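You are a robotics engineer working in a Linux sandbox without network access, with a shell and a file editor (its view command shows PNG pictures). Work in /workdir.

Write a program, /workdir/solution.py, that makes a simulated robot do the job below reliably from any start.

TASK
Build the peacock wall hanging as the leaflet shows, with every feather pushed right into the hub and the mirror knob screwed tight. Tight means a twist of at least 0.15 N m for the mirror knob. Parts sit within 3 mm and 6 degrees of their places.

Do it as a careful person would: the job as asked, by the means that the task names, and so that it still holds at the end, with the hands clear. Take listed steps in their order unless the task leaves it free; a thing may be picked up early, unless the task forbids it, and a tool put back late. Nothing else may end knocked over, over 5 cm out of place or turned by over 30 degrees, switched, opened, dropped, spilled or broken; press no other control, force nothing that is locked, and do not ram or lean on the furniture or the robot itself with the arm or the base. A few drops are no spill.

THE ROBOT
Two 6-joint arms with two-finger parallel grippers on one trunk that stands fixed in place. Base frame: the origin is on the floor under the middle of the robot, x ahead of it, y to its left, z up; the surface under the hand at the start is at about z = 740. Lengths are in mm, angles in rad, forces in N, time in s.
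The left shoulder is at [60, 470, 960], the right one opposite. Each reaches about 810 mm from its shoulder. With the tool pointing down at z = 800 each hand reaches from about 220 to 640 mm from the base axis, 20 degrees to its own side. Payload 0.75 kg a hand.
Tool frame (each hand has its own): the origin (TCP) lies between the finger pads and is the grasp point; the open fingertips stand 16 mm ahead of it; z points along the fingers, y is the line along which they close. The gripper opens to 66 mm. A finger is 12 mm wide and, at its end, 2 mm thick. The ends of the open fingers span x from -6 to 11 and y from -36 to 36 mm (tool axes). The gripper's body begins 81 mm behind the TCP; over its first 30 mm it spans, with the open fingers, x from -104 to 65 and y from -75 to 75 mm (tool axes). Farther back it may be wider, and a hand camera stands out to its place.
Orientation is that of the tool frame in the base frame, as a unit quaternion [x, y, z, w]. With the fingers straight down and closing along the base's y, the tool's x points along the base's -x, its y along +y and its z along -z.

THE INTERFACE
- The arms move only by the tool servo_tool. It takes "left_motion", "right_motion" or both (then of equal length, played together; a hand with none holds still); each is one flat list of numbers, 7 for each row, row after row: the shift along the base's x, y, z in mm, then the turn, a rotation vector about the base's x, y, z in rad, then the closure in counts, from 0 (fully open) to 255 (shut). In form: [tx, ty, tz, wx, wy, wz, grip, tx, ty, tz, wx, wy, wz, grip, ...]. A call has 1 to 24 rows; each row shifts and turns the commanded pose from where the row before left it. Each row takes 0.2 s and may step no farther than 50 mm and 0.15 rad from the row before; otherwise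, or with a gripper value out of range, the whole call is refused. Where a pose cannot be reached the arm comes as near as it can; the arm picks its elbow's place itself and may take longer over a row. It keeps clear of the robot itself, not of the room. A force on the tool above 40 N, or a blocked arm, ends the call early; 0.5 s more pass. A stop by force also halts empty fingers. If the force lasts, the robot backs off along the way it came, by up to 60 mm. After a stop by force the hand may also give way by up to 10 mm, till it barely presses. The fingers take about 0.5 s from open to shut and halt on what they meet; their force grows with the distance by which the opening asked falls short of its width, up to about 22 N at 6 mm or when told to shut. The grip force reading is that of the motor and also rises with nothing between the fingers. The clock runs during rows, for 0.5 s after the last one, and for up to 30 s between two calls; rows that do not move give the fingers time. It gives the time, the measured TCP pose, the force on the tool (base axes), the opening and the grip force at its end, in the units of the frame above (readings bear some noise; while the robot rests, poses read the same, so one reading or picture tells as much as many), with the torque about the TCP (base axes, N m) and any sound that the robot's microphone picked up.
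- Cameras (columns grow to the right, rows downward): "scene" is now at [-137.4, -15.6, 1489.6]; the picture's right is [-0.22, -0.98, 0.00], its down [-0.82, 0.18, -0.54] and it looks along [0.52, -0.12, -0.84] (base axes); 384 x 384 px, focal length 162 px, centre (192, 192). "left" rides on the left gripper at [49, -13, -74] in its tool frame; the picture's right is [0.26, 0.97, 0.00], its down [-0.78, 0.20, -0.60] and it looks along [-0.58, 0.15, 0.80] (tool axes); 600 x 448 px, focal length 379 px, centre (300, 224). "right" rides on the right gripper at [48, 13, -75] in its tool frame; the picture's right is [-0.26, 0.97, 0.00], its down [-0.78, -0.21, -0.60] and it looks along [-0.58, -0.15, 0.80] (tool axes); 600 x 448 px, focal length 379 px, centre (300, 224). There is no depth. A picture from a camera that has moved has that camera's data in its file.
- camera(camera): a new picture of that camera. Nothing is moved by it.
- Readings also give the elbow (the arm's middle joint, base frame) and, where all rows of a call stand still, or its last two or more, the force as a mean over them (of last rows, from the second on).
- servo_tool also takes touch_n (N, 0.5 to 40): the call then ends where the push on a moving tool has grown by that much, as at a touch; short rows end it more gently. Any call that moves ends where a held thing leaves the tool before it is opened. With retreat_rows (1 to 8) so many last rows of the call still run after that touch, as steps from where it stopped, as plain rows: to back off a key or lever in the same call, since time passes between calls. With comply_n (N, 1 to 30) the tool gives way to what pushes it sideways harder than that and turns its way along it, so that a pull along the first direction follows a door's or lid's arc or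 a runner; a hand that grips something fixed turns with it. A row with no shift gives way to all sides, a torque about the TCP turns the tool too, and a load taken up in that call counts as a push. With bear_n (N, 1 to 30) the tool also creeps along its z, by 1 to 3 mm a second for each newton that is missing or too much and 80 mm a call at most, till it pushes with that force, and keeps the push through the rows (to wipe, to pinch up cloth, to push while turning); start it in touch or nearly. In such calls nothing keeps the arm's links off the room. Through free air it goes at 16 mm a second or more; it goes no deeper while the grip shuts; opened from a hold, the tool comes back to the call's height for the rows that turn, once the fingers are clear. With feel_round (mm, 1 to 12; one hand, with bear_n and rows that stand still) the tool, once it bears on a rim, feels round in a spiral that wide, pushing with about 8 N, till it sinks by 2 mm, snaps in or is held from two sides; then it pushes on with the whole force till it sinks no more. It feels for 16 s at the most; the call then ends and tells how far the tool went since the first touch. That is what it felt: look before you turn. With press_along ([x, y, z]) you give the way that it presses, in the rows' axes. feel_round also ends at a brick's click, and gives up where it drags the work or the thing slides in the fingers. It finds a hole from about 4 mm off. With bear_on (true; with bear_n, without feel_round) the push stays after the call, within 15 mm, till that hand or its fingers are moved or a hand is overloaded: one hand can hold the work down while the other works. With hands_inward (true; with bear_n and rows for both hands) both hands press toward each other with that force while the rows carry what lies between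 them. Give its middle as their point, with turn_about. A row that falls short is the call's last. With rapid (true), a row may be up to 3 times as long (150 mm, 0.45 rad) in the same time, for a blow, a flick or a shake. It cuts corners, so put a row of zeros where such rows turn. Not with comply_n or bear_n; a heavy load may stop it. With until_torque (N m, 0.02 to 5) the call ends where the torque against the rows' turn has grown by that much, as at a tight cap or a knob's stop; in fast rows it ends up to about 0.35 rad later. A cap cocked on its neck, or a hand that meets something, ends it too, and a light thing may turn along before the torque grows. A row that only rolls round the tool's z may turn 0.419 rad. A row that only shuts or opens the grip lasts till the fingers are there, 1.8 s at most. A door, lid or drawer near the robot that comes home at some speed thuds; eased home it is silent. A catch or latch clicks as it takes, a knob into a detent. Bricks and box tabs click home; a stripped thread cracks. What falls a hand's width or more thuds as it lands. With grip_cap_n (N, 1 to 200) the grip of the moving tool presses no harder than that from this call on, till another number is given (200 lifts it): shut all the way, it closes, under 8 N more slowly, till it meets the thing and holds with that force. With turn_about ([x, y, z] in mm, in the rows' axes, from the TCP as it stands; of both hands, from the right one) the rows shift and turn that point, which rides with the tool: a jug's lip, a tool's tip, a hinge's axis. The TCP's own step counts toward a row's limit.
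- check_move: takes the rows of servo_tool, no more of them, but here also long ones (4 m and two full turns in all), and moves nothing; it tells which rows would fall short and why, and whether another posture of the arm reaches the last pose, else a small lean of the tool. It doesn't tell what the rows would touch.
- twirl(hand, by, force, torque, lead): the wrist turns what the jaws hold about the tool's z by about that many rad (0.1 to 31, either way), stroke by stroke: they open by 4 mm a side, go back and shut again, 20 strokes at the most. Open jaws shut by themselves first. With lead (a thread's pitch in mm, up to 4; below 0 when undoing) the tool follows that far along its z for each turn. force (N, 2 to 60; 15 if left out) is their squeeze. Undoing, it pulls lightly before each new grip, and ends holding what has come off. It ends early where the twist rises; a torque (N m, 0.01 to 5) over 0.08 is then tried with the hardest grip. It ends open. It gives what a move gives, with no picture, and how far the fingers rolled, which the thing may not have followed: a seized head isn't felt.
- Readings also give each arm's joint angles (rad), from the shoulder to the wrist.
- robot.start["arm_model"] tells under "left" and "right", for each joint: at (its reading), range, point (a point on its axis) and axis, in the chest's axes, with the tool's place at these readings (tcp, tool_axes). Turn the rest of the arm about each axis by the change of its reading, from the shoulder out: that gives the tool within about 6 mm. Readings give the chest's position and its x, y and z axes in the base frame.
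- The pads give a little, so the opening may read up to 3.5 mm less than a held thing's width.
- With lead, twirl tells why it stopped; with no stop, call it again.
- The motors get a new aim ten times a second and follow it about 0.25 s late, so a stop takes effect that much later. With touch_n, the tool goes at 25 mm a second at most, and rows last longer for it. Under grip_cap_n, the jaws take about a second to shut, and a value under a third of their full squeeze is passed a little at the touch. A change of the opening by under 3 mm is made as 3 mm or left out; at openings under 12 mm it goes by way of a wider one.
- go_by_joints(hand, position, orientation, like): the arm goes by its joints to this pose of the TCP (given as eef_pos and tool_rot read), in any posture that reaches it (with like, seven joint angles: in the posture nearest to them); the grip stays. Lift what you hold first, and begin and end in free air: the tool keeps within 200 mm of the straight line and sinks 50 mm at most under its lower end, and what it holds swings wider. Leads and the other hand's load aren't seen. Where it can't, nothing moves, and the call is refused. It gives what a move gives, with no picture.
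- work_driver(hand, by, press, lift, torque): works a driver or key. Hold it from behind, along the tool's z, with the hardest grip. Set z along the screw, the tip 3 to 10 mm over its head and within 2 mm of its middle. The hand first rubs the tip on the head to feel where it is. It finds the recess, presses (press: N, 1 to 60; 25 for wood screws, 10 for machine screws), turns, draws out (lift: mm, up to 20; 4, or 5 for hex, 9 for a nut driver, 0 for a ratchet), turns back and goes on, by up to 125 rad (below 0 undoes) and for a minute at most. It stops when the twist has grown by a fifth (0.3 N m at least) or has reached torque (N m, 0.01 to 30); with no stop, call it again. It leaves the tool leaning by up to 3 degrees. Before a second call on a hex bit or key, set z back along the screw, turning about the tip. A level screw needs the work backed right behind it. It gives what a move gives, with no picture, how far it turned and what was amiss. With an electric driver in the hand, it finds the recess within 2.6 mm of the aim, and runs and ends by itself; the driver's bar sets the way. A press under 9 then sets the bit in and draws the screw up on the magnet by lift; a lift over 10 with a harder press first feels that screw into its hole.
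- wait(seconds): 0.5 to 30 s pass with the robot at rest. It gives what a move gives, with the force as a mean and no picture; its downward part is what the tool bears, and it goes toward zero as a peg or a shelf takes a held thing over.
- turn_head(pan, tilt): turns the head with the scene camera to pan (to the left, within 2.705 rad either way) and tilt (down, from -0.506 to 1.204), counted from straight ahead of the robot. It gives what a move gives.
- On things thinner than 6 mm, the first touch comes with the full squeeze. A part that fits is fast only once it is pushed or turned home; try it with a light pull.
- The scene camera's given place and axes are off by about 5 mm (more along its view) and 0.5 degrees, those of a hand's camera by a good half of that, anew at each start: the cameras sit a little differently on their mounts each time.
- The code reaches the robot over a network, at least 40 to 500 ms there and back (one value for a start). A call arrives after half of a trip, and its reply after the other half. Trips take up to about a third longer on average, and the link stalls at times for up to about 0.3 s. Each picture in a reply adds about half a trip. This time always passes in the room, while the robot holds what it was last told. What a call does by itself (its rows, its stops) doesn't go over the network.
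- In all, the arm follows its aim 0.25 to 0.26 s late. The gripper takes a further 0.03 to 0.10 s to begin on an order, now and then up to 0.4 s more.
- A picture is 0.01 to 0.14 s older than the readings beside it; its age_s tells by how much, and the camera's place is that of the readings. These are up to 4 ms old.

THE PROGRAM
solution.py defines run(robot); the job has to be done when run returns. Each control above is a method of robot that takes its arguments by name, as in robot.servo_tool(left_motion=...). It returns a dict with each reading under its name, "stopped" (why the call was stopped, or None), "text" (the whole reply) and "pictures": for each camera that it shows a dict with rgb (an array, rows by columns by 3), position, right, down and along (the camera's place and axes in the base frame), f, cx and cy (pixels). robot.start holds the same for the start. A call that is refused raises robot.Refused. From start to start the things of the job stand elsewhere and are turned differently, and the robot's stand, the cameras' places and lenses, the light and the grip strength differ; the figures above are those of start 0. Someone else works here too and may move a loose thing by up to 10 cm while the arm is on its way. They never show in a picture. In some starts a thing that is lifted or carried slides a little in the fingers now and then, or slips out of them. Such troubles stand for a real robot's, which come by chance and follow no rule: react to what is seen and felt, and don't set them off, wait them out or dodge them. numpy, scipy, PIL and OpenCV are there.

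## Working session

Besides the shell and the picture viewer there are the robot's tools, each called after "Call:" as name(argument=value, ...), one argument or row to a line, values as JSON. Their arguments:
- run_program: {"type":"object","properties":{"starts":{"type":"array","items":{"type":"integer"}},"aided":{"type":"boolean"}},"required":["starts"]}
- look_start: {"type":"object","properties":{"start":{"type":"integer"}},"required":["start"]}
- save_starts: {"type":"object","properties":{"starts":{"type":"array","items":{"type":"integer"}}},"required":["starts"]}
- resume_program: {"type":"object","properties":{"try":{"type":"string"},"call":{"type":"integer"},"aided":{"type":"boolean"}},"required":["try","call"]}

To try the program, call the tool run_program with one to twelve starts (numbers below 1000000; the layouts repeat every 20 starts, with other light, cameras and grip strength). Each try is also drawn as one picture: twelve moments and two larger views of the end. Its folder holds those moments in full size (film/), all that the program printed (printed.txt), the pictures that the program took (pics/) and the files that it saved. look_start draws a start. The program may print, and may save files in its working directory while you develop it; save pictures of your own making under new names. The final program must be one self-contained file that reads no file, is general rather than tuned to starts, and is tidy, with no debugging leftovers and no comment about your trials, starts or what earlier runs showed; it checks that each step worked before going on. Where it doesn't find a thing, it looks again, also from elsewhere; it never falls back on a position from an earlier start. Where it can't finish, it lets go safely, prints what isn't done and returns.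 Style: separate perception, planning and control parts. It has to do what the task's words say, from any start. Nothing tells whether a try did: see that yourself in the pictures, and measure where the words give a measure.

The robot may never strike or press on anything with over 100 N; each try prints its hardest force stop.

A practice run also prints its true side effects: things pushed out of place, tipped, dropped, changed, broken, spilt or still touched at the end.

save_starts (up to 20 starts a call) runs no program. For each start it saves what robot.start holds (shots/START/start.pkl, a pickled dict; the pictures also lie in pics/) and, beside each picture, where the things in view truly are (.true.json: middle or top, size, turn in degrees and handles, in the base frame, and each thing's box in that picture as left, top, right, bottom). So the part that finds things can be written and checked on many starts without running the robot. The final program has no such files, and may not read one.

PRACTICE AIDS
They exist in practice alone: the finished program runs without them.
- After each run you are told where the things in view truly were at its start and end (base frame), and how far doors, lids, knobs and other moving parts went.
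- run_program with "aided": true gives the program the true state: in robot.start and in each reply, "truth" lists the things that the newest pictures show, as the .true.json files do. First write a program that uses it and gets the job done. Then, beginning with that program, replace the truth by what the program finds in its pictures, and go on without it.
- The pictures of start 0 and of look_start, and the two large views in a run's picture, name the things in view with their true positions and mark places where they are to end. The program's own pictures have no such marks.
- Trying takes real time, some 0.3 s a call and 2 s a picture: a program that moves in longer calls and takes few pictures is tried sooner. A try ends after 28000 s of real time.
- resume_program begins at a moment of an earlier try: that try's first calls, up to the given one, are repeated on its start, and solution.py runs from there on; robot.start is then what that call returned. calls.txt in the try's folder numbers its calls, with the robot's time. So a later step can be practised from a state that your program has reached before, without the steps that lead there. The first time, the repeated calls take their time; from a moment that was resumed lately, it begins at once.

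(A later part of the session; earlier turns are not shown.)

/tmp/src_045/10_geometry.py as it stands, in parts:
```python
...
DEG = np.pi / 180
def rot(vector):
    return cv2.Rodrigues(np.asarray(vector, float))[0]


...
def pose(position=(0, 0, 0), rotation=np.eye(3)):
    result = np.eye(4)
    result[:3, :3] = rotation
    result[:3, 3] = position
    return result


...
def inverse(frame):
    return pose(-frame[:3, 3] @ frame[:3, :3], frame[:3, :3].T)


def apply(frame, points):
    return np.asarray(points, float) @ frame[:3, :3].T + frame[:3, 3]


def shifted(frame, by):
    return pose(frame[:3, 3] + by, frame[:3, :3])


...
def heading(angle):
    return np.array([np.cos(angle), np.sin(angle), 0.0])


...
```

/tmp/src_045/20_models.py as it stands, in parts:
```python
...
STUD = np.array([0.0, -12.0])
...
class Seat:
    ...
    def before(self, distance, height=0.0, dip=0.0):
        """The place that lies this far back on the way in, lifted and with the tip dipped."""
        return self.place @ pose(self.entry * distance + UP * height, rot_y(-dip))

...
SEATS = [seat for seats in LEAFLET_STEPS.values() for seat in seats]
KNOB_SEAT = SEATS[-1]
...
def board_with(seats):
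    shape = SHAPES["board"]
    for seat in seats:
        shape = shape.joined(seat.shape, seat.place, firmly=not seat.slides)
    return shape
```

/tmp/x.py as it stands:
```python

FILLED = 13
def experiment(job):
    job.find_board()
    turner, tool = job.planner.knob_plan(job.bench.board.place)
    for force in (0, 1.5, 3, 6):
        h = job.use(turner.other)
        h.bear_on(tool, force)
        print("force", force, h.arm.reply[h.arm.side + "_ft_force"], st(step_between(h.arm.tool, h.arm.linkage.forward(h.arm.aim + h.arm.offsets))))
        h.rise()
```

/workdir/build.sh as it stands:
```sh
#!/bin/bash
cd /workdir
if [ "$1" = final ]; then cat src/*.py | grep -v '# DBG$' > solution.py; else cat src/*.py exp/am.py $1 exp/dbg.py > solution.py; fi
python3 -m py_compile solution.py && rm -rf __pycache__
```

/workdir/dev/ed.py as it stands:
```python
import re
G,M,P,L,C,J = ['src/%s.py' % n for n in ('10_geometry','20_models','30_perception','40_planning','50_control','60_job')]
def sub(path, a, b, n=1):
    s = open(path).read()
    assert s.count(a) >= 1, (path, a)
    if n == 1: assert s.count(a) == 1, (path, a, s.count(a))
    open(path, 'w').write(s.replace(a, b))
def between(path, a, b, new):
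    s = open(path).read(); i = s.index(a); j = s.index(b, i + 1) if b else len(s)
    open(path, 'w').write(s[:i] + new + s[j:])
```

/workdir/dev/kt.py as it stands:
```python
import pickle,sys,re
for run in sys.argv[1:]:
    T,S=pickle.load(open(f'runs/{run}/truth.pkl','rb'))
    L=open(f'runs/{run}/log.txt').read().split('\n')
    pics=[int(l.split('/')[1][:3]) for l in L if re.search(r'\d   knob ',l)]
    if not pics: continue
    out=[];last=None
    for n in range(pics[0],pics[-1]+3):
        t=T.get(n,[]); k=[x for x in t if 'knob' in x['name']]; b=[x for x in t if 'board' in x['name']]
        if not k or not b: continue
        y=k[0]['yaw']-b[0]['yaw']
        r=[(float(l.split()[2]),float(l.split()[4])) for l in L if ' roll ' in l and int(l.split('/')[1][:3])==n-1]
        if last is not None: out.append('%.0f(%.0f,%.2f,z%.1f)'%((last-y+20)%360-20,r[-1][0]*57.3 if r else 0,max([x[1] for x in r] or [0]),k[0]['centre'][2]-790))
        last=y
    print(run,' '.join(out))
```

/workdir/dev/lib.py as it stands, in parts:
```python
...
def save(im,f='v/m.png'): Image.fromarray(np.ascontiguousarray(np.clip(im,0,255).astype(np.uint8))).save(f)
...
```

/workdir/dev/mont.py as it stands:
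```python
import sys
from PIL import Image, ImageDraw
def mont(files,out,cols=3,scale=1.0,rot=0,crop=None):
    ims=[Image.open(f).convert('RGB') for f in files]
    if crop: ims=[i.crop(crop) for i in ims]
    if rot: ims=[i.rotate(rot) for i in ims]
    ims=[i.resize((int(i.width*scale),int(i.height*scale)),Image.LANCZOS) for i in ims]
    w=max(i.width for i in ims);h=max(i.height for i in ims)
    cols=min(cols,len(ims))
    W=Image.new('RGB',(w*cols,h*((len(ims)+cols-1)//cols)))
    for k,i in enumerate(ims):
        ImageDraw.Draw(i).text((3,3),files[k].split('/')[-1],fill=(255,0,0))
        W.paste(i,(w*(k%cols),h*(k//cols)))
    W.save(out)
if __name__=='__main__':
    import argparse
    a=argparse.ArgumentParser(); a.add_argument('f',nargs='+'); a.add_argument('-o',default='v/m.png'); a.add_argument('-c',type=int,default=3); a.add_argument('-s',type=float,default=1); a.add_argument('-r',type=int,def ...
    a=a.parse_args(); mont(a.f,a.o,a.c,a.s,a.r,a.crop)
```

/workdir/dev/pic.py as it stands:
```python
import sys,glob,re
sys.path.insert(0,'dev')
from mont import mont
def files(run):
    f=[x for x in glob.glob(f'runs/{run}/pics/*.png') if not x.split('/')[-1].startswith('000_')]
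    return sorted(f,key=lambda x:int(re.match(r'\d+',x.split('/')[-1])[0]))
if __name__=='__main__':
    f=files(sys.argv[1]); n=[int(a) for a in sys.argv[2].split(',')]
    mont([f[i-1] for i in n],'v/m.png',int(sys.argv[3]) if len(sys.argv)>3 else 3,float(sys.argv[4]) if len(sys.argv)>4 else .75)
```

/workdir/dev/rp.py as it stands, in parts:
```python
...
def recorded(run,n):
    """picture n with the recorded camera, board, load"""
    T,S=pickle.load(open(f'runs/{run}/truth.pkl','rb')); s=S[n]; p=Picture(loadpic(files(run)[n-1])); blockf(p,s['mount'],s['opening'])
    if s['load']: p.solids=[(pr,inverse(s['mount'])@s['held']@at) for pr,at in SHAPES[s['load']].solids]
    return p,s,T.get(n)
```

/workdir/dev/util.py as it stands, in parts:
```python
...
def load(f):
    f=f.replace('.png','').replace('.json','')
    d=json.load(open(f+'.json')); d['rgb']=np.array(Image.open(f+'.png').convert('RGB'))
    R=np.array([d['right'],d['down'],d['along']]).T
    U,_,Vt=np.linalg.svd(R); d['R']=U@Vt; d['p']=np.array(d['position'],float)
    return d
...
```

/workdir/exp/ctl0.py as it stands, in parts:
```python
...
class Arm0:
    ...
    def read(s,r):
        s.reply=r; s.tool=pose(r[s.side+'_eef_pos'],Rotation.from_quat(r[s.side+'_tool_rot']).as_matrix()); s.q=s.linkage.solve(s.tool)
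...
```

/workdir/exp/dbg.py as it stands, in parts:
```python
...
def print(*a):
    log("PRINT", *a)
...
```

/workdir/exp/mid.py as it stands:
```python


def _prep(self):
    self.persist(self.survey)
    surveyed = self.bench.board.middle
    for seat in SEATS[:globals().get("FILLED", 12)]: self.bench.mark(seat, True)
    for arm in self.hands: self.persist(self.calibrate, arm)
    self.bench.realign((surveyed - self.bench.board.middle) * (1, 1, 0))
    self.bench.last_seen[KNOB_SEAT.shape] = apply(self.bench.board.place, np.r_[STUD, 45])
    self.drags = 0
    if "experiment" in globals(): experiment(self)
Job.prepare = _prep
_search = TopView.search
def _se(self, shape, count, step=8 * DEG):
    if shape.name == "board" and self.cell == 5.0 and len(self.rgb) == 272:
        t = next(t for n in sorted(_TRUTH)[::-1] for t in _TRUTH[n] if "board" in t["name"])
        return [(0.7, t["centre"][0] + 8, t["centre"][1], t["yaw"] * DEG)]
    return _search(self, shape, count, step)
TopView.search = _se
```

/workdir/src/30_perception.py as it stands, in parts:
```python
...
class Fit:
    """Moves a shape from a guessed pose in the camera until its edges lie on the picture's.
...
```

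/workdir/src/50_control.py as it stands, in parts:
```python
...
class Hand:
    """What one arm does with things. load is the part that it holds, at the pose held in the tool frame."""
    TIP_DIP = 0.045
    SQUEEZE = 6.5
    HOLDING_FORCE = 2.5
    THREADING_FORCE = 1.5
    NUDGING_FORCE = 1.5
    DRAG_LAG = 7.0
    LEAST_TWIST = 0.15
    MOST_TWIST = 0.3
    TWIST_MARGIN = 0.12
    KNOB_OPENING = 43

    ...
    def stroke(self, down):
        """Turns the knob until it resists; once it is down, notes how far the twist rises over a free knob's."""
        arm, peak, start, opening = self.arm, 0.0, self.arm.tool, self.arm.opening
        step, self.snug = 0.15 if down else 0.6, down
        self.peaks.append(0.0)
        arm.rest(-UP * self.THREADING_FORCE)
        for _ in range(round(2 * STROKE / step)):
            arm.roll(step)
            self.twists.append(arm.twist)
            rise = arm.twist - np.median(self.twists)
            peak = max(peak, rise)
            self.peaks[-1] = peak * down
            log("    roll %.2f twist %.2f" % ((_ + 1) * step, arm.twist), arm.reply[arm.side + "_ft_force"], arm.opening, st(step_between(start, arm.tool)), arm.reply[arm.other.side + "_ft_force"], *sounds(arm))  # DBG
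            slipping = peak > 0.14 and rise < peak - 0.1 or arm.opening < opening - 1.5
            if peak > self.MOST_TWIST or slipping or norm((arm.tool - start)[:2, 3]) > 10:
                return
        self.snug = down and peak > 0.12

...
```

```bash
cd /workdir && grep -n "holding\|  knob \[\|PRINT" runs/051_start3332/log.txt | cut -c1-150 | tail -14; grep "roll" runs/051_start3332/log.txt | awk 'NR<=12 || NR%25==0' | cut -c1-130;  grep "roll" runs/051_start3332/log.txt | tail -8 | cut -c1-130; python3 dev/kt.py 051_start3332
```

```text
33:  34/010 PRINT force 3 [-2.7, -3.8, 18.8] [-0.1 -4.2 -7.4 | -1.3 0.1 -0.5]
35:  38/010   holding [370.2 -181.0 763.3 | -104.1 -104.1 -37.9] [1.1 0.0 0.6 | -0.0 -0.4 0.5] [-7.8, -6.8, 24.7]
36:  38/010 PRINT force 6 [-7.8, -6.8, 24.7] [-1.4 -2.5 -11.1 | -1.3 0.2 -0.3]
174:  64/021   holding [370.9 -180.4 763.3 | -104.1 -104.1 -37.9] [2.4 -0.7 0.2 | -0.1 -0.3 -0.1] [-6.1, -5.8, 13.9]
178:  66/022   knob [-0.2 -0.4 6.2 | -0.8 0.0 -0.0] board moved [0.5 -0.1 0.0 | 0.0 0.0 0.0]
187:  77/023   knob [-0.3 -0.2 6.0 | -1.0 -0.2 -0.0] board moved [-1.8 1.1 -0.0 | 0.0 0.0 0.7]
201:  94/024   knob [-0.3 -0.3 4.9 | -0.9 -0.3 -0.0] board moved [-0.4 1.4 -0.0 | 0.0 0.0 0.4]
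215: 111/025   knob [-0.3 -0.3 3.6 | -1.1 -0.3 0.0] board moved [-1.3 1.2 -0.1 | 0.0 0.0 0.5]
229: 128/026   knob [-0.4 -0.2 3.4 | -1.0 -0.2 0.0] board moved [-1.5 0.3 0.1 | 0.0 0.0 0.5]
243: 145/027   knob [-0.2 -0.2 2.3 | -1.2 -0.2 -0.0] board moved [-0.2 0.4 -0.0 | 0.0 0.0 -0.0]
284: 189/028   knob [-0.2 -0.2 1.6 | -1.0 -0.2 -0.0] board moved [-1.4 0.8 0.0 | 0.0 0.0 0.5]
325: 233/029   knob [-0.1 -0.2 0.4 | -1.0 -0.2 -0.0] board moved [0.1 0.4 -0.0 | 0.0 0.0 0.1]
351: 261/030   knob [-0.2 -0.2 0.1 | -1.0 -0.4 -0.0] board moved [-0.9 -0.5 -0.0 | 0.0 0.0 0.5]
388: 281/032 PRINT The peacock is built, and its knob is tight.
  70/022     roll 0.60 twist 0.11 [1.1, -0.7, 1.0] 25.6 [0.9 0.0 0.5 | -0.1 0.2 -34.1] [-2.8, -3.4, 12.0]
  71/022     roll 1.20 twist 0.10 [-1.7, 1.6, 0.2] 25.6 [1.3 -0.6 0.7 | -0.4 0.5 -68.5] [-2.1, -4.1, 10.6]
  72/022     roll 1.80 twist 0.10 [-5.7, 8.2, -1.0] 25.4 [1.0 -1.2 0.2 | -0.7 0.8 -102.7] [-2.3, -2.9, 12.6]
  73/022     roll 2.40 twist 0.10 [5.7, -10.0, 3.5] 24.0 [0.2 -0.9 0.3 | -0.8 1.4 -137.1] [-2.6, -2.6, 10.8]
  81/023     roll 0.60 twist 0.12 [3.1, -4.2, 1.9] 24.0 [0.4 -0.2 -0.3 | -0.1 0.3 -33.9] [-1.8, -3.1, 11.2]
  82/023     roll 1.20 twist 0.12 [-6.5, 10.3, 0.0] 24.0 [0.6 -0.3 -0.3 | -0.3 0.3 -68.2] [-1.2, -1.9, 10.1]
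  83/023     roll 1.80 twist 0.11 [3.5, -4.4, 1.0] 24.0 [0.7 -0.5 -0.6 | -0.4 0.4 -102.7] [-1.3, -2.5, 10.5]
  84/023     roll 2.40 twist 0.13 [-4.4, 5.6, -1.3] 24.0 [0.7 -0.8 -0.5 | -0.5 0.3 -136.9] [-2.0, -1.5, 10.8]
  85/023     roll 3.00 twist 0.10 [-5.6, 5.3, 0.2] 24.0 [-0.0 -1.1 -1.0 | -0.4 0.6 -171.4] [-1.6, -1.6, 11.2]
  86/023     roll 3.60 twist 0.10 [-7.5, 8.7, -0.6] 24.0 [-0.4 -0.7 -1.0 | 0.3 -0.8 154.2] [-0.8, -0.9, 11.1]
  87/023     roll 4.20 twist 0.13 [-4.6, 4.7, 0.4] 24.0 [-0.6 -0.6 -0.7 | 0.3 -0.7 120.0] [-0.9, -2.1, 10.0]
  88/023     roll 4.80 twist 0.13 [-0.1, -0.6, 1.9] 24.0 [-0.9 -0.1 -1.2 | 0.5 -0.7 85.6] [-0.7, -1.8, 10.6]
 117/025     roll 1.80 twist 0.14 [6.1, -8.9, 0.2] 25.2 [0.7 -0.9 -0.1 | 0.1 -0.2 -102.2] [-0.7, 0.3, 8.0]
 158/027     roll 1.50 twist 0.10 [6.6, -9.2, 2.4] 24.0 [1.2 -0.8 -0.3 | -0.8 0.1 -84.7] [0.1, 0.4, 8.5]
 183/027     roll 5.25 twist 0.14 [-2.0, 2.5, 1.9] 24.0 [-1.6 -0.3 -1.0 | 0.4 -0.5 60.3] [-0.7, 0.2, 8.1]
 216/028     roll 3.60 twist 0.12 [-4.3, 6.5, 1.2] 24.6 [-0.5 0.3 -1.0 | 0.5 -0.6 154.9] [0.4, 0.5, 9.5]
 249/029     roll 1.95 twist 0.09 [-7.1, 11.1, 0.1] 24.8 [-1.1 0.4 -0.3 | 0.1 -0.1 -110.7] [0.4, 0.1, 8.8]
 256/029     roll 3.00 twist 0.35 [-3.9, 6.0, -0.5] 25.2 [-0.2 1.9 -1.4 | -0.2 -0.3 -170.3] [-0.3, -1.1, 9.5]
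 257/029     roll 3.15 twist 0.10 [-5.3, 9.1, 0.9] 24.2 [-0.4 4.8 -1.7 | -0.4 0.7 -179.5] [0.1, 0.7, 10.2]
 265/030     roll 0.15 twist 0.13 [-4.1, 4.4, 0.4] 25.4 [0.4 -0.3 -0.8 | -0.1 -0.3 -7.4] [-0.2, 0.4, 9.4]
 266/030     roll 0.30 twist 0.03 [1.6, -3.9, 0.7] 24.8 [1.0 -0.2 -0.8 | -0.3 -0.4 -16.2] [-0.5, 1.0, 8.8]
 267/030     roll 0.45 twist 0.33 [-4.9, 7.8, -1.4] 24.8 [1.3 0.4 -1.2 | -0.0 -0.4 -24.3] [-1.2, -1.0, 9.5]
 268/030     roll 0.60 twist 0.38 [3.3, -4.9, 2.1] 25.2 [2.2 0.1 -0.7 | -0.2 -0.4 -32.2] [-0.2, 1.0, 9.2]
 269/030     roll 0.75 twist 0.30 [-2.5, 4.1, -1.0] 25.8 [2.4 0.0 -1.4 | -0.3 -0.7 -41.5] [-0.5, 0.5, 9.7]
 270/030     roll 0.90 twist 0.20 [-5.6, 8.2, -2.6] 25.8 [3.8 1.2 -1.5 | -0.0 -0.4 -50.1] [-1.2, -0.2, 9.2]
051_start3332 123(138,0.11,z7.0) 305(309,0.13,z6.0) 312(309,0.15,z5.0) 319(309,0.14,z5.0) 311(309,0.14,z4.0) 319(309,0.15,z3.0) 311(309,0.14,z2.0) 168(180,0.35,z2.0) 2(52,0.38,z2.0) 0(0,0.00,z2.0)
```

```bash
cd /workdir && python3 - <<'E'
exec(open('dev/ed.py').read())
sub(C,'HOLDING_FORCE = 2.5','HOLDING_FORCE = 3.5')
sub(C,'arm.opening < opening - 1.5','arm.opening < opening - 2')
E
echo "MAX_CALLS = 600" > /tmp/x.py; ./build.sh "exp/mid.py /tmp/x.py"
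```

```text
(no output)
```

Call:
resume_program(
  try="045_start3332",
  call=733,
  aided=true,
)

```text
start 3332: the program ran to its end; ended at 2565 s after 601 calls; force stops 0; side effects: none; picture: runs/052_start3332/film.png
truly, at the start (base frame, mm): peacock board middle [510.0, -46.0, 766.0], turned -169.0 degrees; long feather middle [364.0, 259.0, 750.0], turned -86.0 degrees; short feather middle [410.0, -251.0, 750.0], turned 164.0 degrees; long feather middle [422.0, 263.0, 750.0], turned -86.0 degrees; short feather middle [395.0, -316.0, 750.0], turned 158.0 degrees; long feather middle [480.0, 267.0, 750.0], turned -86.0 degrees; short feather middle [405.0, -385.0, 750.0], turned -5.0 degrees; long feather middle [537.0, 271.0, 750.0], turned -86.0 degrees; short feather middle [401.0, -440.0, 750.0], turned -5.0 degrees; long feather middle [736.0, 340.0, 745.0], turned -136.0 degrees; peacock wing middle [477.0, -317.0, 750.0], turned -4.0 degrees; peacock wing middle [602.0, -361.0, 750.0], turned -171.0 degrees; peacock body middle [578.0, -439.0, 750.0], turned -95.0 degrees; long feather tray middle [480.0, 267.0, 746.0], turned -86.0 degrees; peacock piece tray middle [508.0, -366.0, 746.0], turned -95.0 degrees
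truly, at the end (base frame, mm): peacock board middle [397.0, -75.0, 766.0], turned -166.0 degrees; long feather middle [308.0, -66.0, 755.0], turned -156.0 degrees; short feather middle [380.0, -95.0, 755.0], turned -94.0 degrees; long feather middle [471.0, -25.0, 755.0], turned 3.0 degrees; long feather middle [455.0, -80.0, 755.0], turned -36.0 degrees; short feather middle [340.0, -77.0, 755.0], turned -134.0 degrees; long feather middle [349.0, -108.0, 755.0], turned -116.0 degrees; long feather middle [407.0, -113.0, 755.0], turned -75.0 degrees; peacock wing middle [412.0, -7.0, 770.0], turned -166.0 degrees; peacock wing middle [352.0, -22.0, 770.0], turned -166.0 degrees; peacock body middle [388.0, -45.0, 780.0], turned -166.0 degrees; long feather tray middle [480.0, 267.0, 746.0], turned -86.0 degrees; peacock piece tray middle [508.0, -365.0, 746.0], turned -95.0 degrees
 527/206 nothing in reach would help
 601/238 too many calls
{'refit short feather': 2, 'refit long feather': 5} moves 7 [601, 238] real 1078 cpu 88
```

```bash
cd /workdir && grep -v "route\|follow\|  fit\|tray\|carry\|in hand\|check .*feather\|check .*wing\|observe \[\]" runs/052_start3332/log.txt | cut -c1-170 | head -70; python3 - <<'E'
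import pickle
T,S=pickle.load(open('/workdir/runs/052_start3332/truth.pkl','rb'))
last=None
for n in sorted(T):
    k=[(t['centre'],t['tilt'],t['foot_top_z']) for t in T[n] if 'knob' in t['name']]
    if k and k!=last: print(n,k); last=k
E
```

```text
   8/003 survey 0.7 401.0 -84.0 -165.0 [(np.float32(0.9401313), '[480.0 260.0 740.0 | 0.0 0.0 4.0]'), (np.float32(0.91577864), '[510.0 -370.0 740.0 | 0.0 0.0 -6.0]'), (np
  10/004 cal left [  1.8  -0.2  -1.5 -56.5 -21.8  -0.8] [394.0 -32.2 750.1 | -0.0 -0.0 -165.1]
  12/005 cal left [  2.   -0.4  -2.1 -57.6 -20.1   9.7] [394.6 -31.7 750.2 | -0.0 -0.0 -164.4]
  14/006 cal left [  1.9  -0.    0.2 -55.1 -20.9  11.7] [394.0 -31.6 750.1 | -0.0 -0.0 -164.3]
  17/007 cal right [-14.5   0.3  -3.7  41.   -7.2  11.3] [384.2 -38.0 750.1 | -0.0 -0.0 -165.4]
  19/008 cal right [-14.2  -2.9   2.2  43.8 -12.7  13.1] [383.7 -38.2 750.0 | -0.0 -0.0 -165.5]
  21/009 cal right [-14.1  -5.3   5.2  43.2  -9.3  15.3] [382.8 -38.7 750.1 | -0.0 -0.0 -165.7]
  23/010   review 0 short feather [0.2 -0.4 -0.0 | 0.0 -0.0 2.4] error 1.2
  23/010   review 1 short feather [2.3 -0.0 -0.0 | -0.0 -0.0 1.3] error 2.9
  23/010 RETRY refit short feather
  23/010   review 3 short feather [1.0 0.3 -0.0 | -0.0 0.0 -1.8] error 1.7
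  25/011   review 2 short feather [4.8 -0.4 -0.0 | -0.0 0.0 -0.8] error 5.4
  25/011 RETRY refit short feather
  32/014   EXAMINED knob area -0 tilt 156 [432.0 -148.0 808.3 | -14.8 -170.2 -36.0] 11.0 790.0
  34/015     observe [('short feather', [423.0, -96.0, 760.0], -61), ('short feather', [378.0, -105.0, 760.0], -97)]
  34/015     traces knob 359 [[ 389. -121.  750.]]
  43/018   EXAMINED knob area 0 tilt 153 [366.1 34.2 787.1 | -127.5 -86.6 -10.5] 12.0 769.0
  46/019     observe [('short feather', [421.0, -95.0, 760.0], -58)]
  46/019     traces knob 311 [[420. -91. 750.]]
  52/022   EXAMINED knob area 6 tilt 149 [369.0 -122.9 808.9 | -125.9 -81.3 -12.9] 14.0 790.0
  54/023     observe [('short feather', [380.0, -104.0, 760.0], -98)]
  54/023     traces knob 303 [[ 392. -120.  750.]]
  61/026   EXAMINED knob area 62 tilt 90 [384.5 -8.6 795.2 | 114.7 -53.3 127.4] 27.0 782.0
  63/027     observe [('short feather', [378.0, -103.0, 760.0], -94)]
  63/027     traces knob 217 [[402. -93. 750.]]
  70/030   EXAMINED knob area 20 tilt 37 [466.1 -30.6 747.2 | -25.0 35.5 111.3] 16.0 739.0
  73/031     traces knob 0 [[245.  70. 750.]]
  75/032     traces knob 1 [[423. 238. 750.]]
  78/033     traces knob 0 [[ 550. -130.  750.]]
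  80/034     traces knob 0 [[ 550. -330.  750.]]
  83/035     traces knob 0 [[550.  70. 750.]]
  86/036     traces knob 133 [[ 281. -353.  750.]]
  93/039   EXAMINED knob area -81 tilt 26 [175.7 -522.8 744.9 | 27.3 9.2 -88.7] 12.0 739.0
  95/040     traces knob 0 [[ 360. -530.  750.]]
  98/041     traces knob 0 [[245. 270. 750.]]
 100/042     traces knob 0 [[360. 270. 750.]]
 103/043     traces knob 0 [[ 550. -530.  750.]]
 106/044     traces knob 0 [[550. 270. 750.]]
 109/045     traces knob 0 [[ 245. -637.  750.]]
 111/046     traces knob 0 [[ 360. -637.  750.]]
 114/047     traces knob 0 [[245. 470. 750.]]
 116/048     traces knob 0 [[360. 470. 750.]]
 119/049     traces knob 0 [[ 550. -637.  750.]]
 122/050     traces knob 0 [[550. 470. 750.]]
 125/051     traces knob 259 [[ 419. -115.  750.]]
 132/054   EXAMINED knob area 68 tilt 31 [393.5 -11.2 784.4 | 21.3 22.8 -21.7] 14.0 777.0
 134/055     observe [('short feather', [422.0, -94.0, 760.0], -57)]
 136/056     traces knob 174 [[308. -72. 750.]]
 143/059   EXAMINED knob area 44 tilt 91 [390.4 -24.7 803.5 | 4.1 -95.9 -54.2] 27.0 790.0
 145/060     traces knob 103 [[474. -99. 750.]]
 151/063   EXAMINED knob area 10 tilt 90 [405.5 -141.8 774.9 | -0.8 -91.9 38.0] 27.0 761.0
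 154/064     traces knob 115 [[290. 199. 750.]]
 161/067   EXAMINED knob area 0 tilt 67 [426.6 353.6 756.4 | 66.3 15.6 -26.7] 25.0 744.0
 163/068     traces knob 7 [[402. 253. 750.]]
 166/069     traces knob 0 [[ 550. -330.  750.]]
 169/070     traces knob 0 [[550.  70. 750.]]
 172/071     traces knob 100 [[ 278. -452.  750.]]
 179/074   EXAMINED knob area -82 tilt 27 [177.5 -558.0 745.2 | 6.0 -35.9 143.9] 12.0 739.0
 181/075     traces knob 0 [[ 360. -530.  750.]]
 184/076     traces knob 7 [[257. 390. 750.]]
 186/077     traces knob 0 [[360. 270. 750.]]
 189/078     traces knob 0 [[ 550. -530.  750.]]
 192/079     traces knob 5 [[553. 369. 750.]]
 195/080     traces knob 0 [[ 245. -637.  750.]]
 197/081     traces knob 0 [[ 360. -637.  750.]]
 200/082     traces knob 0 [[245. 470. 750.]]
 202/083     traces knob 0 [[360. 470. 750.]]
 205/084     traces knob 0 [[ 550. -637.  750.]]
 208/085     traces knob 0 [[550. 470. 750.]]
 208/085 MOVE right short feather [380.5 -71.2 750.1 | -0.0 -0.0 -93.5] w24 lean(-10 -0) cost 2.7 seat 1 
1 [([383.0, -36.0, 797.0], 30, [782.0, 812.0])]
89 [([384.0, -34.0, 797.0], 30, [782.0, 812.0])]
94 [([384.0, -33.0, 797.0], 30, [782.0, 812.0])]
103 [([386.0, -30.0, 797.0], 30, [782.0, 812.0])]
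108 [([386.0, -28.0, 797.0], 30, [782.0, 812.0])]
125 [([388.0, -27.0, 797.0], 30, [782.0, 812.0])]
```

```bash
cd /workdir && cat dev/rp.py; sed -n '/^class Fit/,/^class TopView/p' src/30_perception.py; sed -n '/^def knob_shape/,/^def /p' src/20_models.py; ls runs/052_start3332/state*; ls -d runs/04[12]_start65
```

```text
exec(open('dev/lib.py').read())
import io, zlib, base64, re
sys.path.insert(0,'dev')
from pic import files
def st(v): return '[%.1f %.1f %.1f | %.1f %.1f %.1f]' % (*v[:3], *(v[3:] / DEG))
def gd(g): return 'w%.0f lean(%.0f %.0f)' % (g.width, *np.degrees(np.arcsin(g.frame[:2, 2])))
_CALLS=[0,0]
_d=open('exp/dbg.py').read(); exec(_d[_d.index('def _names'):_d.index('_SHOTS = {}')])
def states(run): return sorted(int(re.findall(r'\d+',f)[-1]) for f in glob.glob(f'runs/{run}/state_*.bin'))
def job_at(run,call): return _load(open(f'runs/{run}/state_{max(s for s in states(run) if s<=call)}.bin').read(),None)
def shot(run,n,job,opening=66):
    f=files(run)[n-1]; side='left' if 'left' in f else 'right'; arm=[a for a in job.hands if a.side==side][0]
    S=start_of(int(run.split('start')[1])%20); p=Picture(loadpic(f)); p.arm=arm
    given=inverse(arm.linkage.forward(joints_of(S[side+'_joint angles'])))@Picture(S['pictures'][side]).read_pose
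    p.joints=arm.linkage.solve(p.read_pose@inverse(given)); blockf(p,job.vision.mounts[arm],opening); return p
def recorded(run,n):
    """picture n with the recorded camera, board, load"""
    T,S=pickle.load(open(f'runs/{run}/truth.pkl','rb')); s=S[n]; p=Picture(loadpic(files(run)[n-1])); blockf(p,s['mount'],s['opening'])
    if s['load']: p.solids=[(pr,inverse(s['mount'])@s['held']@at) for pr,at in SHAPES[s['load']].solids]
    return p,s,T.get(n)
class Fit:
    """Moves a shape from a guessed pose in the camera until its edges lie on the picture's.

    doubt tells how far the guess may be off: shifts along and turns about the shape's axes.
    """
    PIXEL_NOISE = 1.5

    def __init__(self, picture, shape, guess, doubt, reaches=(12, 8, 5, 3, 2.5)):
        self.shape, self.guess, self.prior = shape, guess, np.diag(np.array(doubt, float) ** -2)
        self.twist, self.information = np.zeros(6), np.zeros((6, 6))
        self.expected = self.matched = 0
        for reach in reaches:
            self.refine(picture, reach)
        self.frame = self.twisted(self.twist)
        self.share = self.matched / max(self.expected, 1)

    def convinces(self, share=0.5):
        return self.share > share and self.matched >= 25

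    def twisted(self, twist):
        return self.guess @ pose(twist[:3]) @ turning_about(self.shape.middle, rot(twist[3:]))

    def twist_to(self, frame):
        change = inverse(self.guess) @ frame
        return np.r_[apply(change, self.shape.middle) - self.shape.middle, rotvec(change)]

    def refine(self, picture, reach):
        frame = self.twisted(self.twist)
        edges = visible_edges(picture, self.shape, frame)
        self.expected, self.matched = len(edges), 0
        if len(edges) < 8:
            return
        points = edges["point"]
        pixels, ahead, aside = (picture.project(apply(frame, points + 0.1 * way))
                                for way in (0, edges["tangent"], np.cross(edges["tangent"], UP)))
        normals = (ahead - pixels)[:, ::-1] * (-1, 1)
        normals /= np.linalg.norm(normals, axis=1, keepdims=True) + 1e-12
        width = np.abs(((aside - pixels) * normals).sum(1)) * 10 * edges["width"]
        offsets, merit = picture.seek_edges(pixels, normals, edges["contrast"], width, reach)
        found = merit > 0.2
        points, normals, targets = points[found], normals[found], (pixels + offsets[:, None] * normals)[found]

        def misses(twist):
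            return ((picture.project(apply(self.twisted(twist), points)) - targets) * normals).sum(1)

        miss, slopes = misses(self.twist), derivative(misses, self.twist)
        for scale in reach * np.array([0.5, 0.35, 0.25, 0.2, 0.17, 0.17]):
            weighted = slopes.T / (1 + (miss / scale) ** 2) / self.PIXEL_NOISE ** 2
            self.information = weighted @ slopes
            self.twist -= np.linalg.solve(self.information + self.prior, weighted @ miss + self.prior @ self.twist)
            miss = misses(self.twist)
        self.matched = int((np.abs(miss) < 1.0).sum())


def tint(rgb):
    """Two channels of colour that do not depend on brightness."""
    logs = np.log(np.asarray(rgb, np.float32) + 12)
    return np.moveaxis(logs @ np.float32([[0.71, 0.41], [-0.71, 0.41], [0, -0.82]]), -1, 0)


@cache
def template(shape, cell):
    """The shape from above, round its middle, and how much each cell counts."""
    radius = int((np.linalg.norm(shape.outline - shape.middle[:2], axis=1).max() + 8) / cell)
    size = 2 * radius + 1
    rgb = np.full((4 * size, 4 * size, 3), COLOURS[shape.ground], np.uint8)
    inside = np.zeros(rgb.shape[:2], np.uint8)
    for colour, outline in shape.patches:
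        corners = np.round(((outline - shape.middle)[:, :2] * 4 / cell + 2 * size - 0.5) * 16).astype(np.int32)
        cv2.fillPoly(rgb, [corners], COLOURS[colour], shift=4)
        cv2.fillPoly(inside, [corners], 1, shift=4)
    weight = np.float32(cv2.distanceTransform(1 - inside, cv2.DIST_L2, 5) < 4 * 7 / cell)
    rgb, weight = (cv2.resize(image, (size, size), interpolation=cv2.INTER_AREA)
                   for image in (cv2.GaussianBlur(rgb, (0, 0), 5 / cell), weight))
    return np.dstack([weight, *(weight * tint(rgb)), weight * (tint(rgb) ** 2).sum(0)])


class TopView:
def knob_shape():
    shape = Shape("knob", "gold", "gold")
    shape.round, shape.holes = True, [(0, 0)]
    shape.add_solid(ellipse((0, 0), KNOB_RADIUS), 0, KNOB_HEIGHT)
    shape.add_oval((0, 0), 13.2, 13.2, KNOB_HEIGHT, "gold", "grey", count=36, wall=KNOB_HEIGHT)
    shape.add_oval((0, 0), 8.85, 8.85, KNOB_HEIGHT, "mirror", "gold", count=48)
    return shape


def board_shape():
runs/052_start3332/state_225.bin
runs/052_start3332/state_247.bin
runs/052_start3332/state_25.bin
runs/052_start3332/state_263.bin
runs/052_start3332/state_279.bin
runs/052_start3332/state_295.bin
runs/052_start3332/state_315.bin
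runs/052_start3332/state_343.bin
runs/052_start3332/state_527.bin
runs/041_start65
runs/042_start65
```

```bash
cd /workdir && cat > dev/t_cock.py <<'E'
exec(open('dev/rp.py').read())
import time
def trial(p, s, tilts, step, doubt):
    board = inverse(s['camera']) @ s['board']
    p.solids = [(prism, board @ at) for prism, at in board_with(tuple(SEATS[:12])).solids]
    seat = KNOB_SEAT
    fits = [Fit(p, seat.shape, board @ seat.before(back), (0.6, 0.6, 4, 0.03, 0.03, 0.03)) for back in (0, 5, 10, 15)]
    up = max(fits, key=lambda f: f.matched)
    cocked = [seat.before(6) @ pose(rotation=rot(heading(yaw * DEG) * t * DEG)) for t in tilts for yaw in range(0, 360, step)]
    fits = [Fit(p, seat.shape, board @ place, doubt) for place in cocked]
    f = max(fits, key=lambda f: f.matched); pl = s['camera'] @ f.frame; b = inverse(board) @ f.frame
    return 'up %2d/%2d | %2d/%2d tilt %2.0f dir %4.0f c %s' % (up.matched, up.expected, f.matched, f.expected, np.arccos(pl[2, 2]) / DEG, np.arctan2(b[1, 2], b[0, 2]) / DEG, (apply(b, seat.shape.centre) - np.r_[STUD, 0]).round(1))
run = sys.argv[1]
T, S = pickle.load(open(f'runs/{run}/truth.pkl', 'rb'))
for n in eval(sys.argv[2]):
    if n not in S or S[n]['board'] is None: continue
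    p, s, t = recorded(run, n)
    k = [x for x in t or [] if 'knob' in x['name']]
    t0 = time.time()
    print(n, k and k[0]['tilt'], trial(p, s, (14,), 60, (2, 2, 3, .12, .12, .03)), '||', trial(p, s, (15, 30), 40, (2, 2, 3, .1, .1, .03))[11:], '%.1f' % (time.time() - t0))
E
./build.sh; python3 dev/t_cock.py 052_start3332 "range(4,15)"; python3 dev/t_cock.py 041_start65 "range(145,150)"; python3 dev/t_cock.py 051_start3332 "range(4,12)"; python3 dev/pic.py 052_start3332 4,5,6,7,8,9,10,11 4 0.56
```

```text
4 30 up  5/82 |  3/84 tilt 13 dir  150 c [-2.7  1.5 49. ] ||  5/84 tilt 30 dir -168 c [-4.9 -0.1 48.3] 0.6
5 30 up 16/83 | 17/82 tilt 12 dir  -93 c [-0.8  2.  48.3] || 21/79 tilt 16 dir   -9 c [-0.2  1.2 49.8] 0.6
6 30 up  3/82 | 15/84 tilt 14 dir   31 c [ 3.3  0.4 48.4] || 21/84 tilt 29 dir   28 c [ 4.   2.3 47.7] 0.6
7 30 up 13/84 | 15/79 tilt 13 dir   33 c [ 2.6  3.3 44.5] || 19/84 tilt 33 dir  146 c [-2.2  2.  45.6] 0.6
8 30 up  7/84 |  6/83 tilt 16 dir   28 c [ 0.5  0.6 47.2] || 20/84 tilt 55 dir -121 c [-1.8 -0.3 48.4] 0.6
9 30 up  4/84 | 11/83 tilt 12 dir  -91 c [-1.  -4.7 47.1] || 11/84 tilt 15 dir  107 c [ 2.2  3.1 45.7] 0.6
10 30 up 11/67 | 19/83 tilt 12 dir   18 c [ 0.9  4.  44.6] || 23/79 tilt 15 dir  -18 c [-0.1  4.5 43.5] 0.6
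11 30 up  7/83 | 10/80 tilt 13 dir   31 c [ 2.  -1.6 50. ] || 10/83 tilt 15 dir  -48 c [ 0.9 -0.4 46.1] 0.6
12 30 up  3/84 |  0/84 tilt 14 dir  -90 c [-0.  -1.7 47.4] ||  5/84 tilt 33 dir -167 c [-5.1 -0.8 49.4] 0.6
13 30 up  5/84 |  7/84 tilt 14 dir  -26 c [ 2.2 -0.7 48.5] || 62/82 tilt 29 dir -162 c [-10.7  -4.7  44.2] 0.6
14 30 up  6/84 | 39/78 tilt 26 dir  -88 c [-3.6 -5.6 45. ] || 62/82 tilt 30 dir  -89 c [-2.3 -8.3 47.5] 0.6
145 17 up 30/77 | 65/75 tilt 16 dir   31 c [ 2.1  0.6 48.7] || 68/78 tilt 15 dir   34 c [ 2.   0.7 48. ] 0.6
146 17 up 11/84 | 66/83 tilt 14 dir   32 c [ 3.7  1.  46.1] || 70/84 tilt 17 dir   24 c [ 4.   0.1 44.6] 0.6
147 17 up 17/82 | 68/84 tilt 16 dir   35 c [ 2.9  2.2 48.1] || 69/84 tilt 16 dir   35 c [ 3.1  2.3 47.9] 0.6
148 17 up 21/84 | 17/80 tilt 14 dir   31 c [ 1.8  1.4 45.3] || 19/84 tilt 16 dir -131 c [ 0.1  0.1 44. ] 0.6
149 17 up 14/84 | 72/84 tilt 15 dir   29 c [ 4.5  1.3 46.5] || 72/84 tilt 15 dir   29 c [ 4.3  1.4 46.7] 0.6
4 0 up  3/82 |  0/80 tilt 14 dir  -90 c [-0.  -1.7 47.4] ||  3/84 tilt 30 dir -165 c [-6.3  1.3 50.7] 0.6
5 0 up 15/83 | 18/84 tilt 10 dir -150 c [ 0.7  0.3 44.2] || 17/83 tilt 14 dir  -87 c [ 0.3  0.9 46.9] 0.6
6 0 up  9/82 | 21/84 tilt 16 dir   30 c [ 3.6 -0.3 48.3] || 27/84 tilt 32 dir   28 c [ 4.4  1.6 47.4] 0.6
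7 0 up 15/84 | 21/80 tilt 15 dir   55 c [-3.5  4.5 50.8] || 22/84 tilt  8 dir -115 c [-4.3 -4.6 52.9] 0.6
8 0 up  8/84 |  8/84 tilt 13 dir  -99 c [ 0.9 -2.6 48.9] || 23/84 tilt 57 dir -122 c [-1.2  0.5 47.9] 0.6
9 0 up 11/83 | 15/80 tilt 17 dir  -94 c [ 1.8  2.3 47.7] || 16/79 tilt 17 dir  -93 c [ 1.6  2.3 47.8] 0.6
10 0 up 14/67 | 13/84 tilt 21 dir -139 c [-0.2 -1.5 47.7] || 33/73 tilt 26 dir   65 c [ 5.1  4.6 41.9] 0.6
11 0 up  4/84 |  5/84 tilt 15 dir -144 c [-2.  -0.6 48.1] ||  9/84 tilt 30 dir  -51 c [ 2.7 -2.  45.6] 0.6
```

View /workdir/v/m.png

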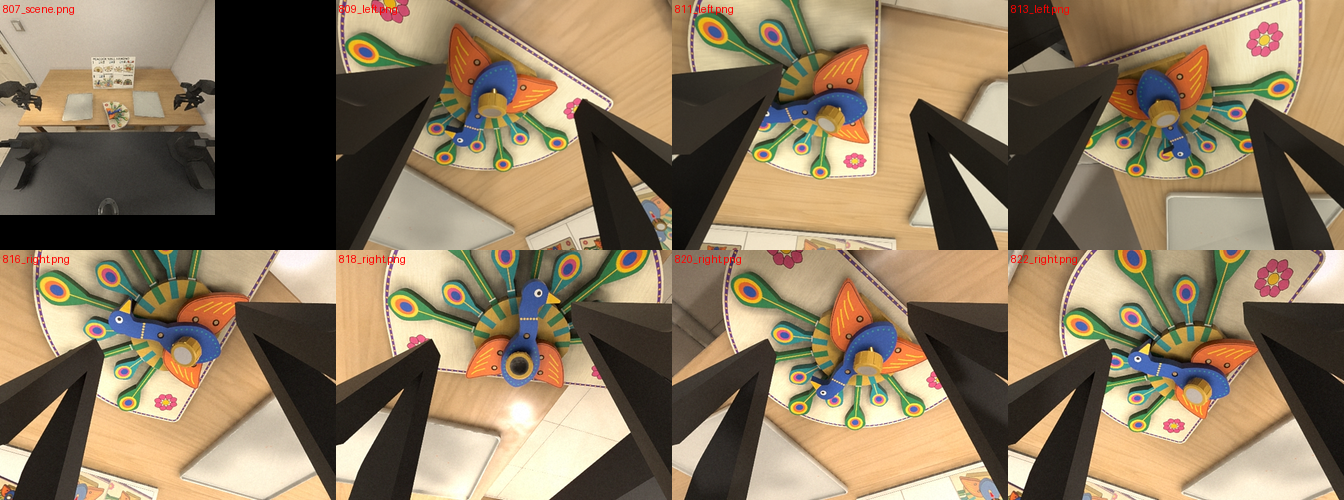

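```bash
cd /workdir && python3 - <<'E'
s=open('dev/t_cock.py').read()
s=s.replace('''    board = inverse(s['camera']) @ s['board']
''','''    p.solids = []
    board = max((Fit(p, board_with(tuple(SEATS[:12])), inverse(s['camera']) @ shifted(s['board'], (x, y, 0)), (8, 8, 3, .02, .02, .05), (20, 12, 8, 5, 3, 2.5)) for x, y in ((0, 0), (8, 0), (-8, 0), (0, 8), (0, -8))), key=lambda f: f.matched).frame
''').replace('''[seat.before(6) @ pose(rotation=rot(heading(yaw * DEG) * t * DEG)) for t in tilts for yaw in range(0, 360, step)]''','''[seat.before(6) @ pose(heading((yaw - 90) * DEG) * off, rot(heading(yaw * DEG) * t * DEG)) for t, off in tilts for yaw in range(0, 360, step)]''')
s=s.replace("trial(p, s, (14,), 60","trial(p, s, ((14, 0),), 60").replace("trial(p, s, (15, 30), 40","trial(p, s, ((14, 0), (28, 4)), 40")
open('dev/t_cock.py','w').write(s)
E
python3 dev/t_cock.py 052_start3332 "range(4,15)"; python3 dev/t_cock.py 041_start65 "range(145,150)"; python3 dev/t_cock.py 043_start91 "range(148,153)"
```

```text
4 30 up 16/83 | 27/84 tilt 16 dir  170 c [-3.8  4.8 54.7] || 39/84 tilt 35 dir  155 c [-10.1   3.3  50.9] 1.6
5 30 up  9/84 | 54/84 tilt 32 dir  155 c [ 2.3  6.  45.6] || 60/84 tilt 31 dir  150 c [ 0.4  6.6 43.1] 1.6
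6 30 up 10/84 | 15/84 tilt 12 dir   91 c [ 0.6  2.3 48.4] || 17/84 tilt 34 dir   64 c [-1.2  9.  47.6] 1.5
7 30 up  5/83 | 18/84 tilt 11 dir  142 c [-5.4  4.1 50.4] || 19/84 tilt 12 dir  143 c [-5.4  4.1 50.4] 1.5
8 30 up  2/83 |  9/84 tilt 17 dir -150 c [-4.4 -2.9 50.9] || 14/84 tilt 27 dir -132 c [-4.4 -4.5 45.3] 1.5
9 30 up  4/83 | 10/83 tilt 13 dir  -92 c [ 0.8 -3.2 46.2] || 18/84 tilt 26 dir   70 c [ 3.7 10.8 49.7] 1.5
10 30 up 22/67 | 17/84 tilt 14 dir  -93 c [ 1.5 -2.7 47.2] || 19/83 tilt 27 dir  -12 c [ 9.6 -2.8 47. ] 1.5
11 30 up  6/67 |  9/81 tilt 12 dir   97 c [ 1.6  3.4 44. ] || 13/84 tilt 48 dir -111 c [-4.3 -1.8 46.3] 1.4
12 30 up  2/84 |  0/84 tilt 14 dir  -90 c [-0.  -1.7 47.4] ||  3/84 tilt 29 dir -129 c [-4.9 -5.9 47.5] 1.5
13 30 up  4/84 | 21/84 tilt  8 dir  -61 c [-5.1 -4.8 44. ] || 47/78 tilt 28 dir -147 c [-6.2 -6.4 42.2] 1.4
14 30 up 28/84 | 62/82 tilt 29 dir  -87 c [ 1.7 -0.5 47.6] || 61/82 tilt 27 dir  -86 c [ 1.6 -0.6 47.5] 1.5
145 17 up 10/78 | 65/78 tilt 12 dir   41 c [ 2.9  2.9 47.8] || 65/78 tilt 14 dir   35 c [ 2.7  2.9 48.3] 1.5
146 17 up 11/84 | 66/83 tilt 14 dir   32 c [ 3.8  1.2 45.9] || 67/83 tilt 18 dir   37 c [ 3.6  1.3 46.3] 1.6
147 17 up 15/82 | 68/84 tilt 16 dir   35 c [ 2.9  2.7 48.4] || 69/84 tilt 16 dir   34 c [ 3.   2.7 48.3] 1.6
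148 17 up 22/84 | 18/80 tilt 14 dir   29 c [ 1.4  1.5 45.8] || 20/84 tilt 25 dir  -52 c [ 8.2 -7.5 47.1] 1.5
149 17 up 13/84 | 72/84 tilt 15 dir   29 c [ 4.6  1.2 46.8] || 72/84 tilt 15 dir   29 c [ 4.3  1.5 47.1] 1.5
148 2 up 57/69 | 57/70 tilt  1 dir -132 c [-0.4 -1.  55.6] || 57/70 tilt  1 dir -122 c [-0.4 -0.9 55.5] 1.2
149 0 up 56/68 | 56/68 tilt  2 dir  -49 c [-0.3  0.1 48.4] || 56/68 tilt  2 dir   -3 c [-0.3 -0.  48.5] 1.2
150 0 up 61/77 | 60/76 tilt  2 dir  -70 c [-0.4  0.5 47.8] || 62/78 tilt  1 dir  -74 c [-0.5  0.4 47.6] 1.4
151 0 up 66/81 | 68/82 tilt  2 dir  156 c [-0.1  0.2 47.4] || 66/81 tilt  1 dir  -81 c [ 0.1  0.4 46.7] 1.5
152 0 up 81/84 | 81/84 tilt  1 dir   52 c [-0.1 -1.6 46.3] || 81/84 tilt  1 dir   33 c [-0.1 -1.2 46.6] 1.6
```

```bash
cd /workdir && sed -n '/^class Clues/,/^def find_tumbled/p' src/30_perception.py; sed -n '/^def board_with/,/^def /p' src/20_models.py; grep -n "^COLOURS" -A6 src/20_models.py; python3 - <<'E'
import sys
sys.path.insert(0,'dev')
from pic import files
from PIL import Image
f=files('052_start3332'); m=Image.new('RGB',(1400,350))
for i,(n,c) in enumerate(((13,None),(14,None),(15,None),(16,None))):
    m.paste(Image.open(f[n-1]).resize((350,261)),(i*350,0))
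m.save('v/m.png')
E
```

```text
class Clues:
    """For each colour of a part, how much more each pixel looks like it than like what is known to be there.

    The last map is that of the part's walls, which in the shade show less by their colour than by being dark.
    """
    SHRINK = 2

    def __init__(self, picture, camera, shape, grounds, known):
        """grounds and known list shapes with their poses; the first patch of a ground hides the table."""
        self.picture, self.camera, self.shape = picture, camera, shape
        rgb = cv2.resize(picture.rgb, None, fx=1 / self.SHRINK, fy=1 / self.SHRINK, interpolation=cv2.INTER_AREA)
        seen, unlike, light = tint(rgb), {}, np.uint8(rgb.mean(2))
        for colour in COLOURS:
            wanted = tint(COLOURS[colour])
            depth = np.clip(np.tensordot(wanted, seen, 1) / (wanted @ wanted + 1e-6), 0.7, 1.3)
            unlike[colour] = np.linalg.norm(seen - depth * wanted[:, None, None], axis=0)
        usual = np.min([unlike[colour] for colour in ("wood", "cream", "grey")], 0)
        bare = np.ones(usual.shape, bool)
        for ground, place in grounds:
            colour, outline = ground.patches[0]
            inner = self.region(apply(place, outline), cv2.erode, 15)
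            usual = np.where(inner, unlike[colour], usual)
            bare &= inner | ~self.region(apply(place, outline), cv2.dilate, 21)
        for other, place in known:
            for (colour, outline), below in product(other.patches, (0, 5, 10)):
                region = self.region(apply(place, outline) - UP * below, cv2.dilate, 7)
                np.minimum(usual, unlike[colour], out=usual, where=region)
                bare &= ~region | (colour == "cream")
        gains = np.clip(np.minimum(usual, 0.5) - np.array(list(unlike.values())), -0.25, 0.25) * 4
        dark = np.clip((0.75 - (light + 4.0) / (cv2.medianBlur(light, 21) + 4.0)) / 0.3, 0, 1)
        plain = gains[list(COLOURS).index(shape.colour)]
        gains = np.r_[gains, [np.maximum(plain, np.minimum(plain + 1.6 * dark, np.where(bare, 1, 0))).clip(-0.6)]]
        gains[:, picture.blocked[::self.SHRINK, ::self.SHRINK] > 0] = 0
        self.gains = np.pad(np.float32(gains), ((0, 0), (1, 1), (1, 1)))

    def region(self, outline, reshape, by):
        """The pixels within an outline on the table."""
        mask = np.zeros(self.picture.blocked[::self.SHRINK, ::self.SHRINK].shape, np.uint8)
        points = apply(inverse(self.camera), outline)
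        if points[:, 2].max() > 20:
            points[:, 2] = np.maximum(points[:, 2], 20)
            cv2.fillPoly(mask, [np.int32(self.picture.project(points) / self.SHRINK)], 1)
        return reshape(mask, np.ones((by, by), np.uint8)) > 0

    def gain(self, points, colours):
        """At points in the camera's frame, from -1 to 1, and 0 where nothing shows."""
        pixels = np.clip(self.picture.project(points) / self.SHRINK + 1, 0, np.array(self.gains.shape[:0:-1]) - 1)
        return self.gains[(colours, *np.moveaxis(pixels.astype(int), -1, 0)[::-1])]

    def trace(self, points):
        """How much there is of the part's walls or back at points over the table."""
        points = apply(inverse(self.camera), points)
        return self.gain(points, -1).clip(0) + 0.4 * self.gain(points, list(COLOURS).index(self.shape.back)).clip(0)

    def support(self, places):
        """For each of many poses of the part, the area in square mm that it would explain."""
        points, areas, colours = self.shape.skin
        frames = inverse(self.camera) @ places
        turns = frames[:, :3, :3].transpose(0, 2, 1)
        rays = points @ turns + frames[:, None, :3, 3]
        facing = np.maximum(-np.einsum("npk,npk->np", areas @ turns, rays), 0)
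        distance = np.median(rays[:, 0, 2])
        return (facing * distance ** 2 / np.maximum(rays[..., 2], 40) ** 3 * self.gain(rays, colours)).sum(1)


def find_tumbled(views, shape, spots, ceiling):
def board_with(seats):
    shape = SHAPES["board"]
    for seat in seats:
        shape = shape.joined(seat.shape, seat.place, firmly=not seat.slides)
    return shape


5:COLOURS = dict(
6-    cream=(225, 212, 178), gold=(192, 152, 60), green=(52, 122, 68), teal=(46, 130, 131),
7-    purple=(110, 65, 130), pink=(208, 80, 115), yellow=(230, 184, 44), dot=(120, 100, 65),
8-    dark=(45, 20, 12), grey=(170, 170, 170), orange=(218, 102, 44), blue=(52, 72, 156),
9-    white=(230, 230, 225), black=(45, 45, 45), mirror=(125, 118, 112), wood=(185, 145, 105),
10-    straw=(181, 161, 105))
11-
```

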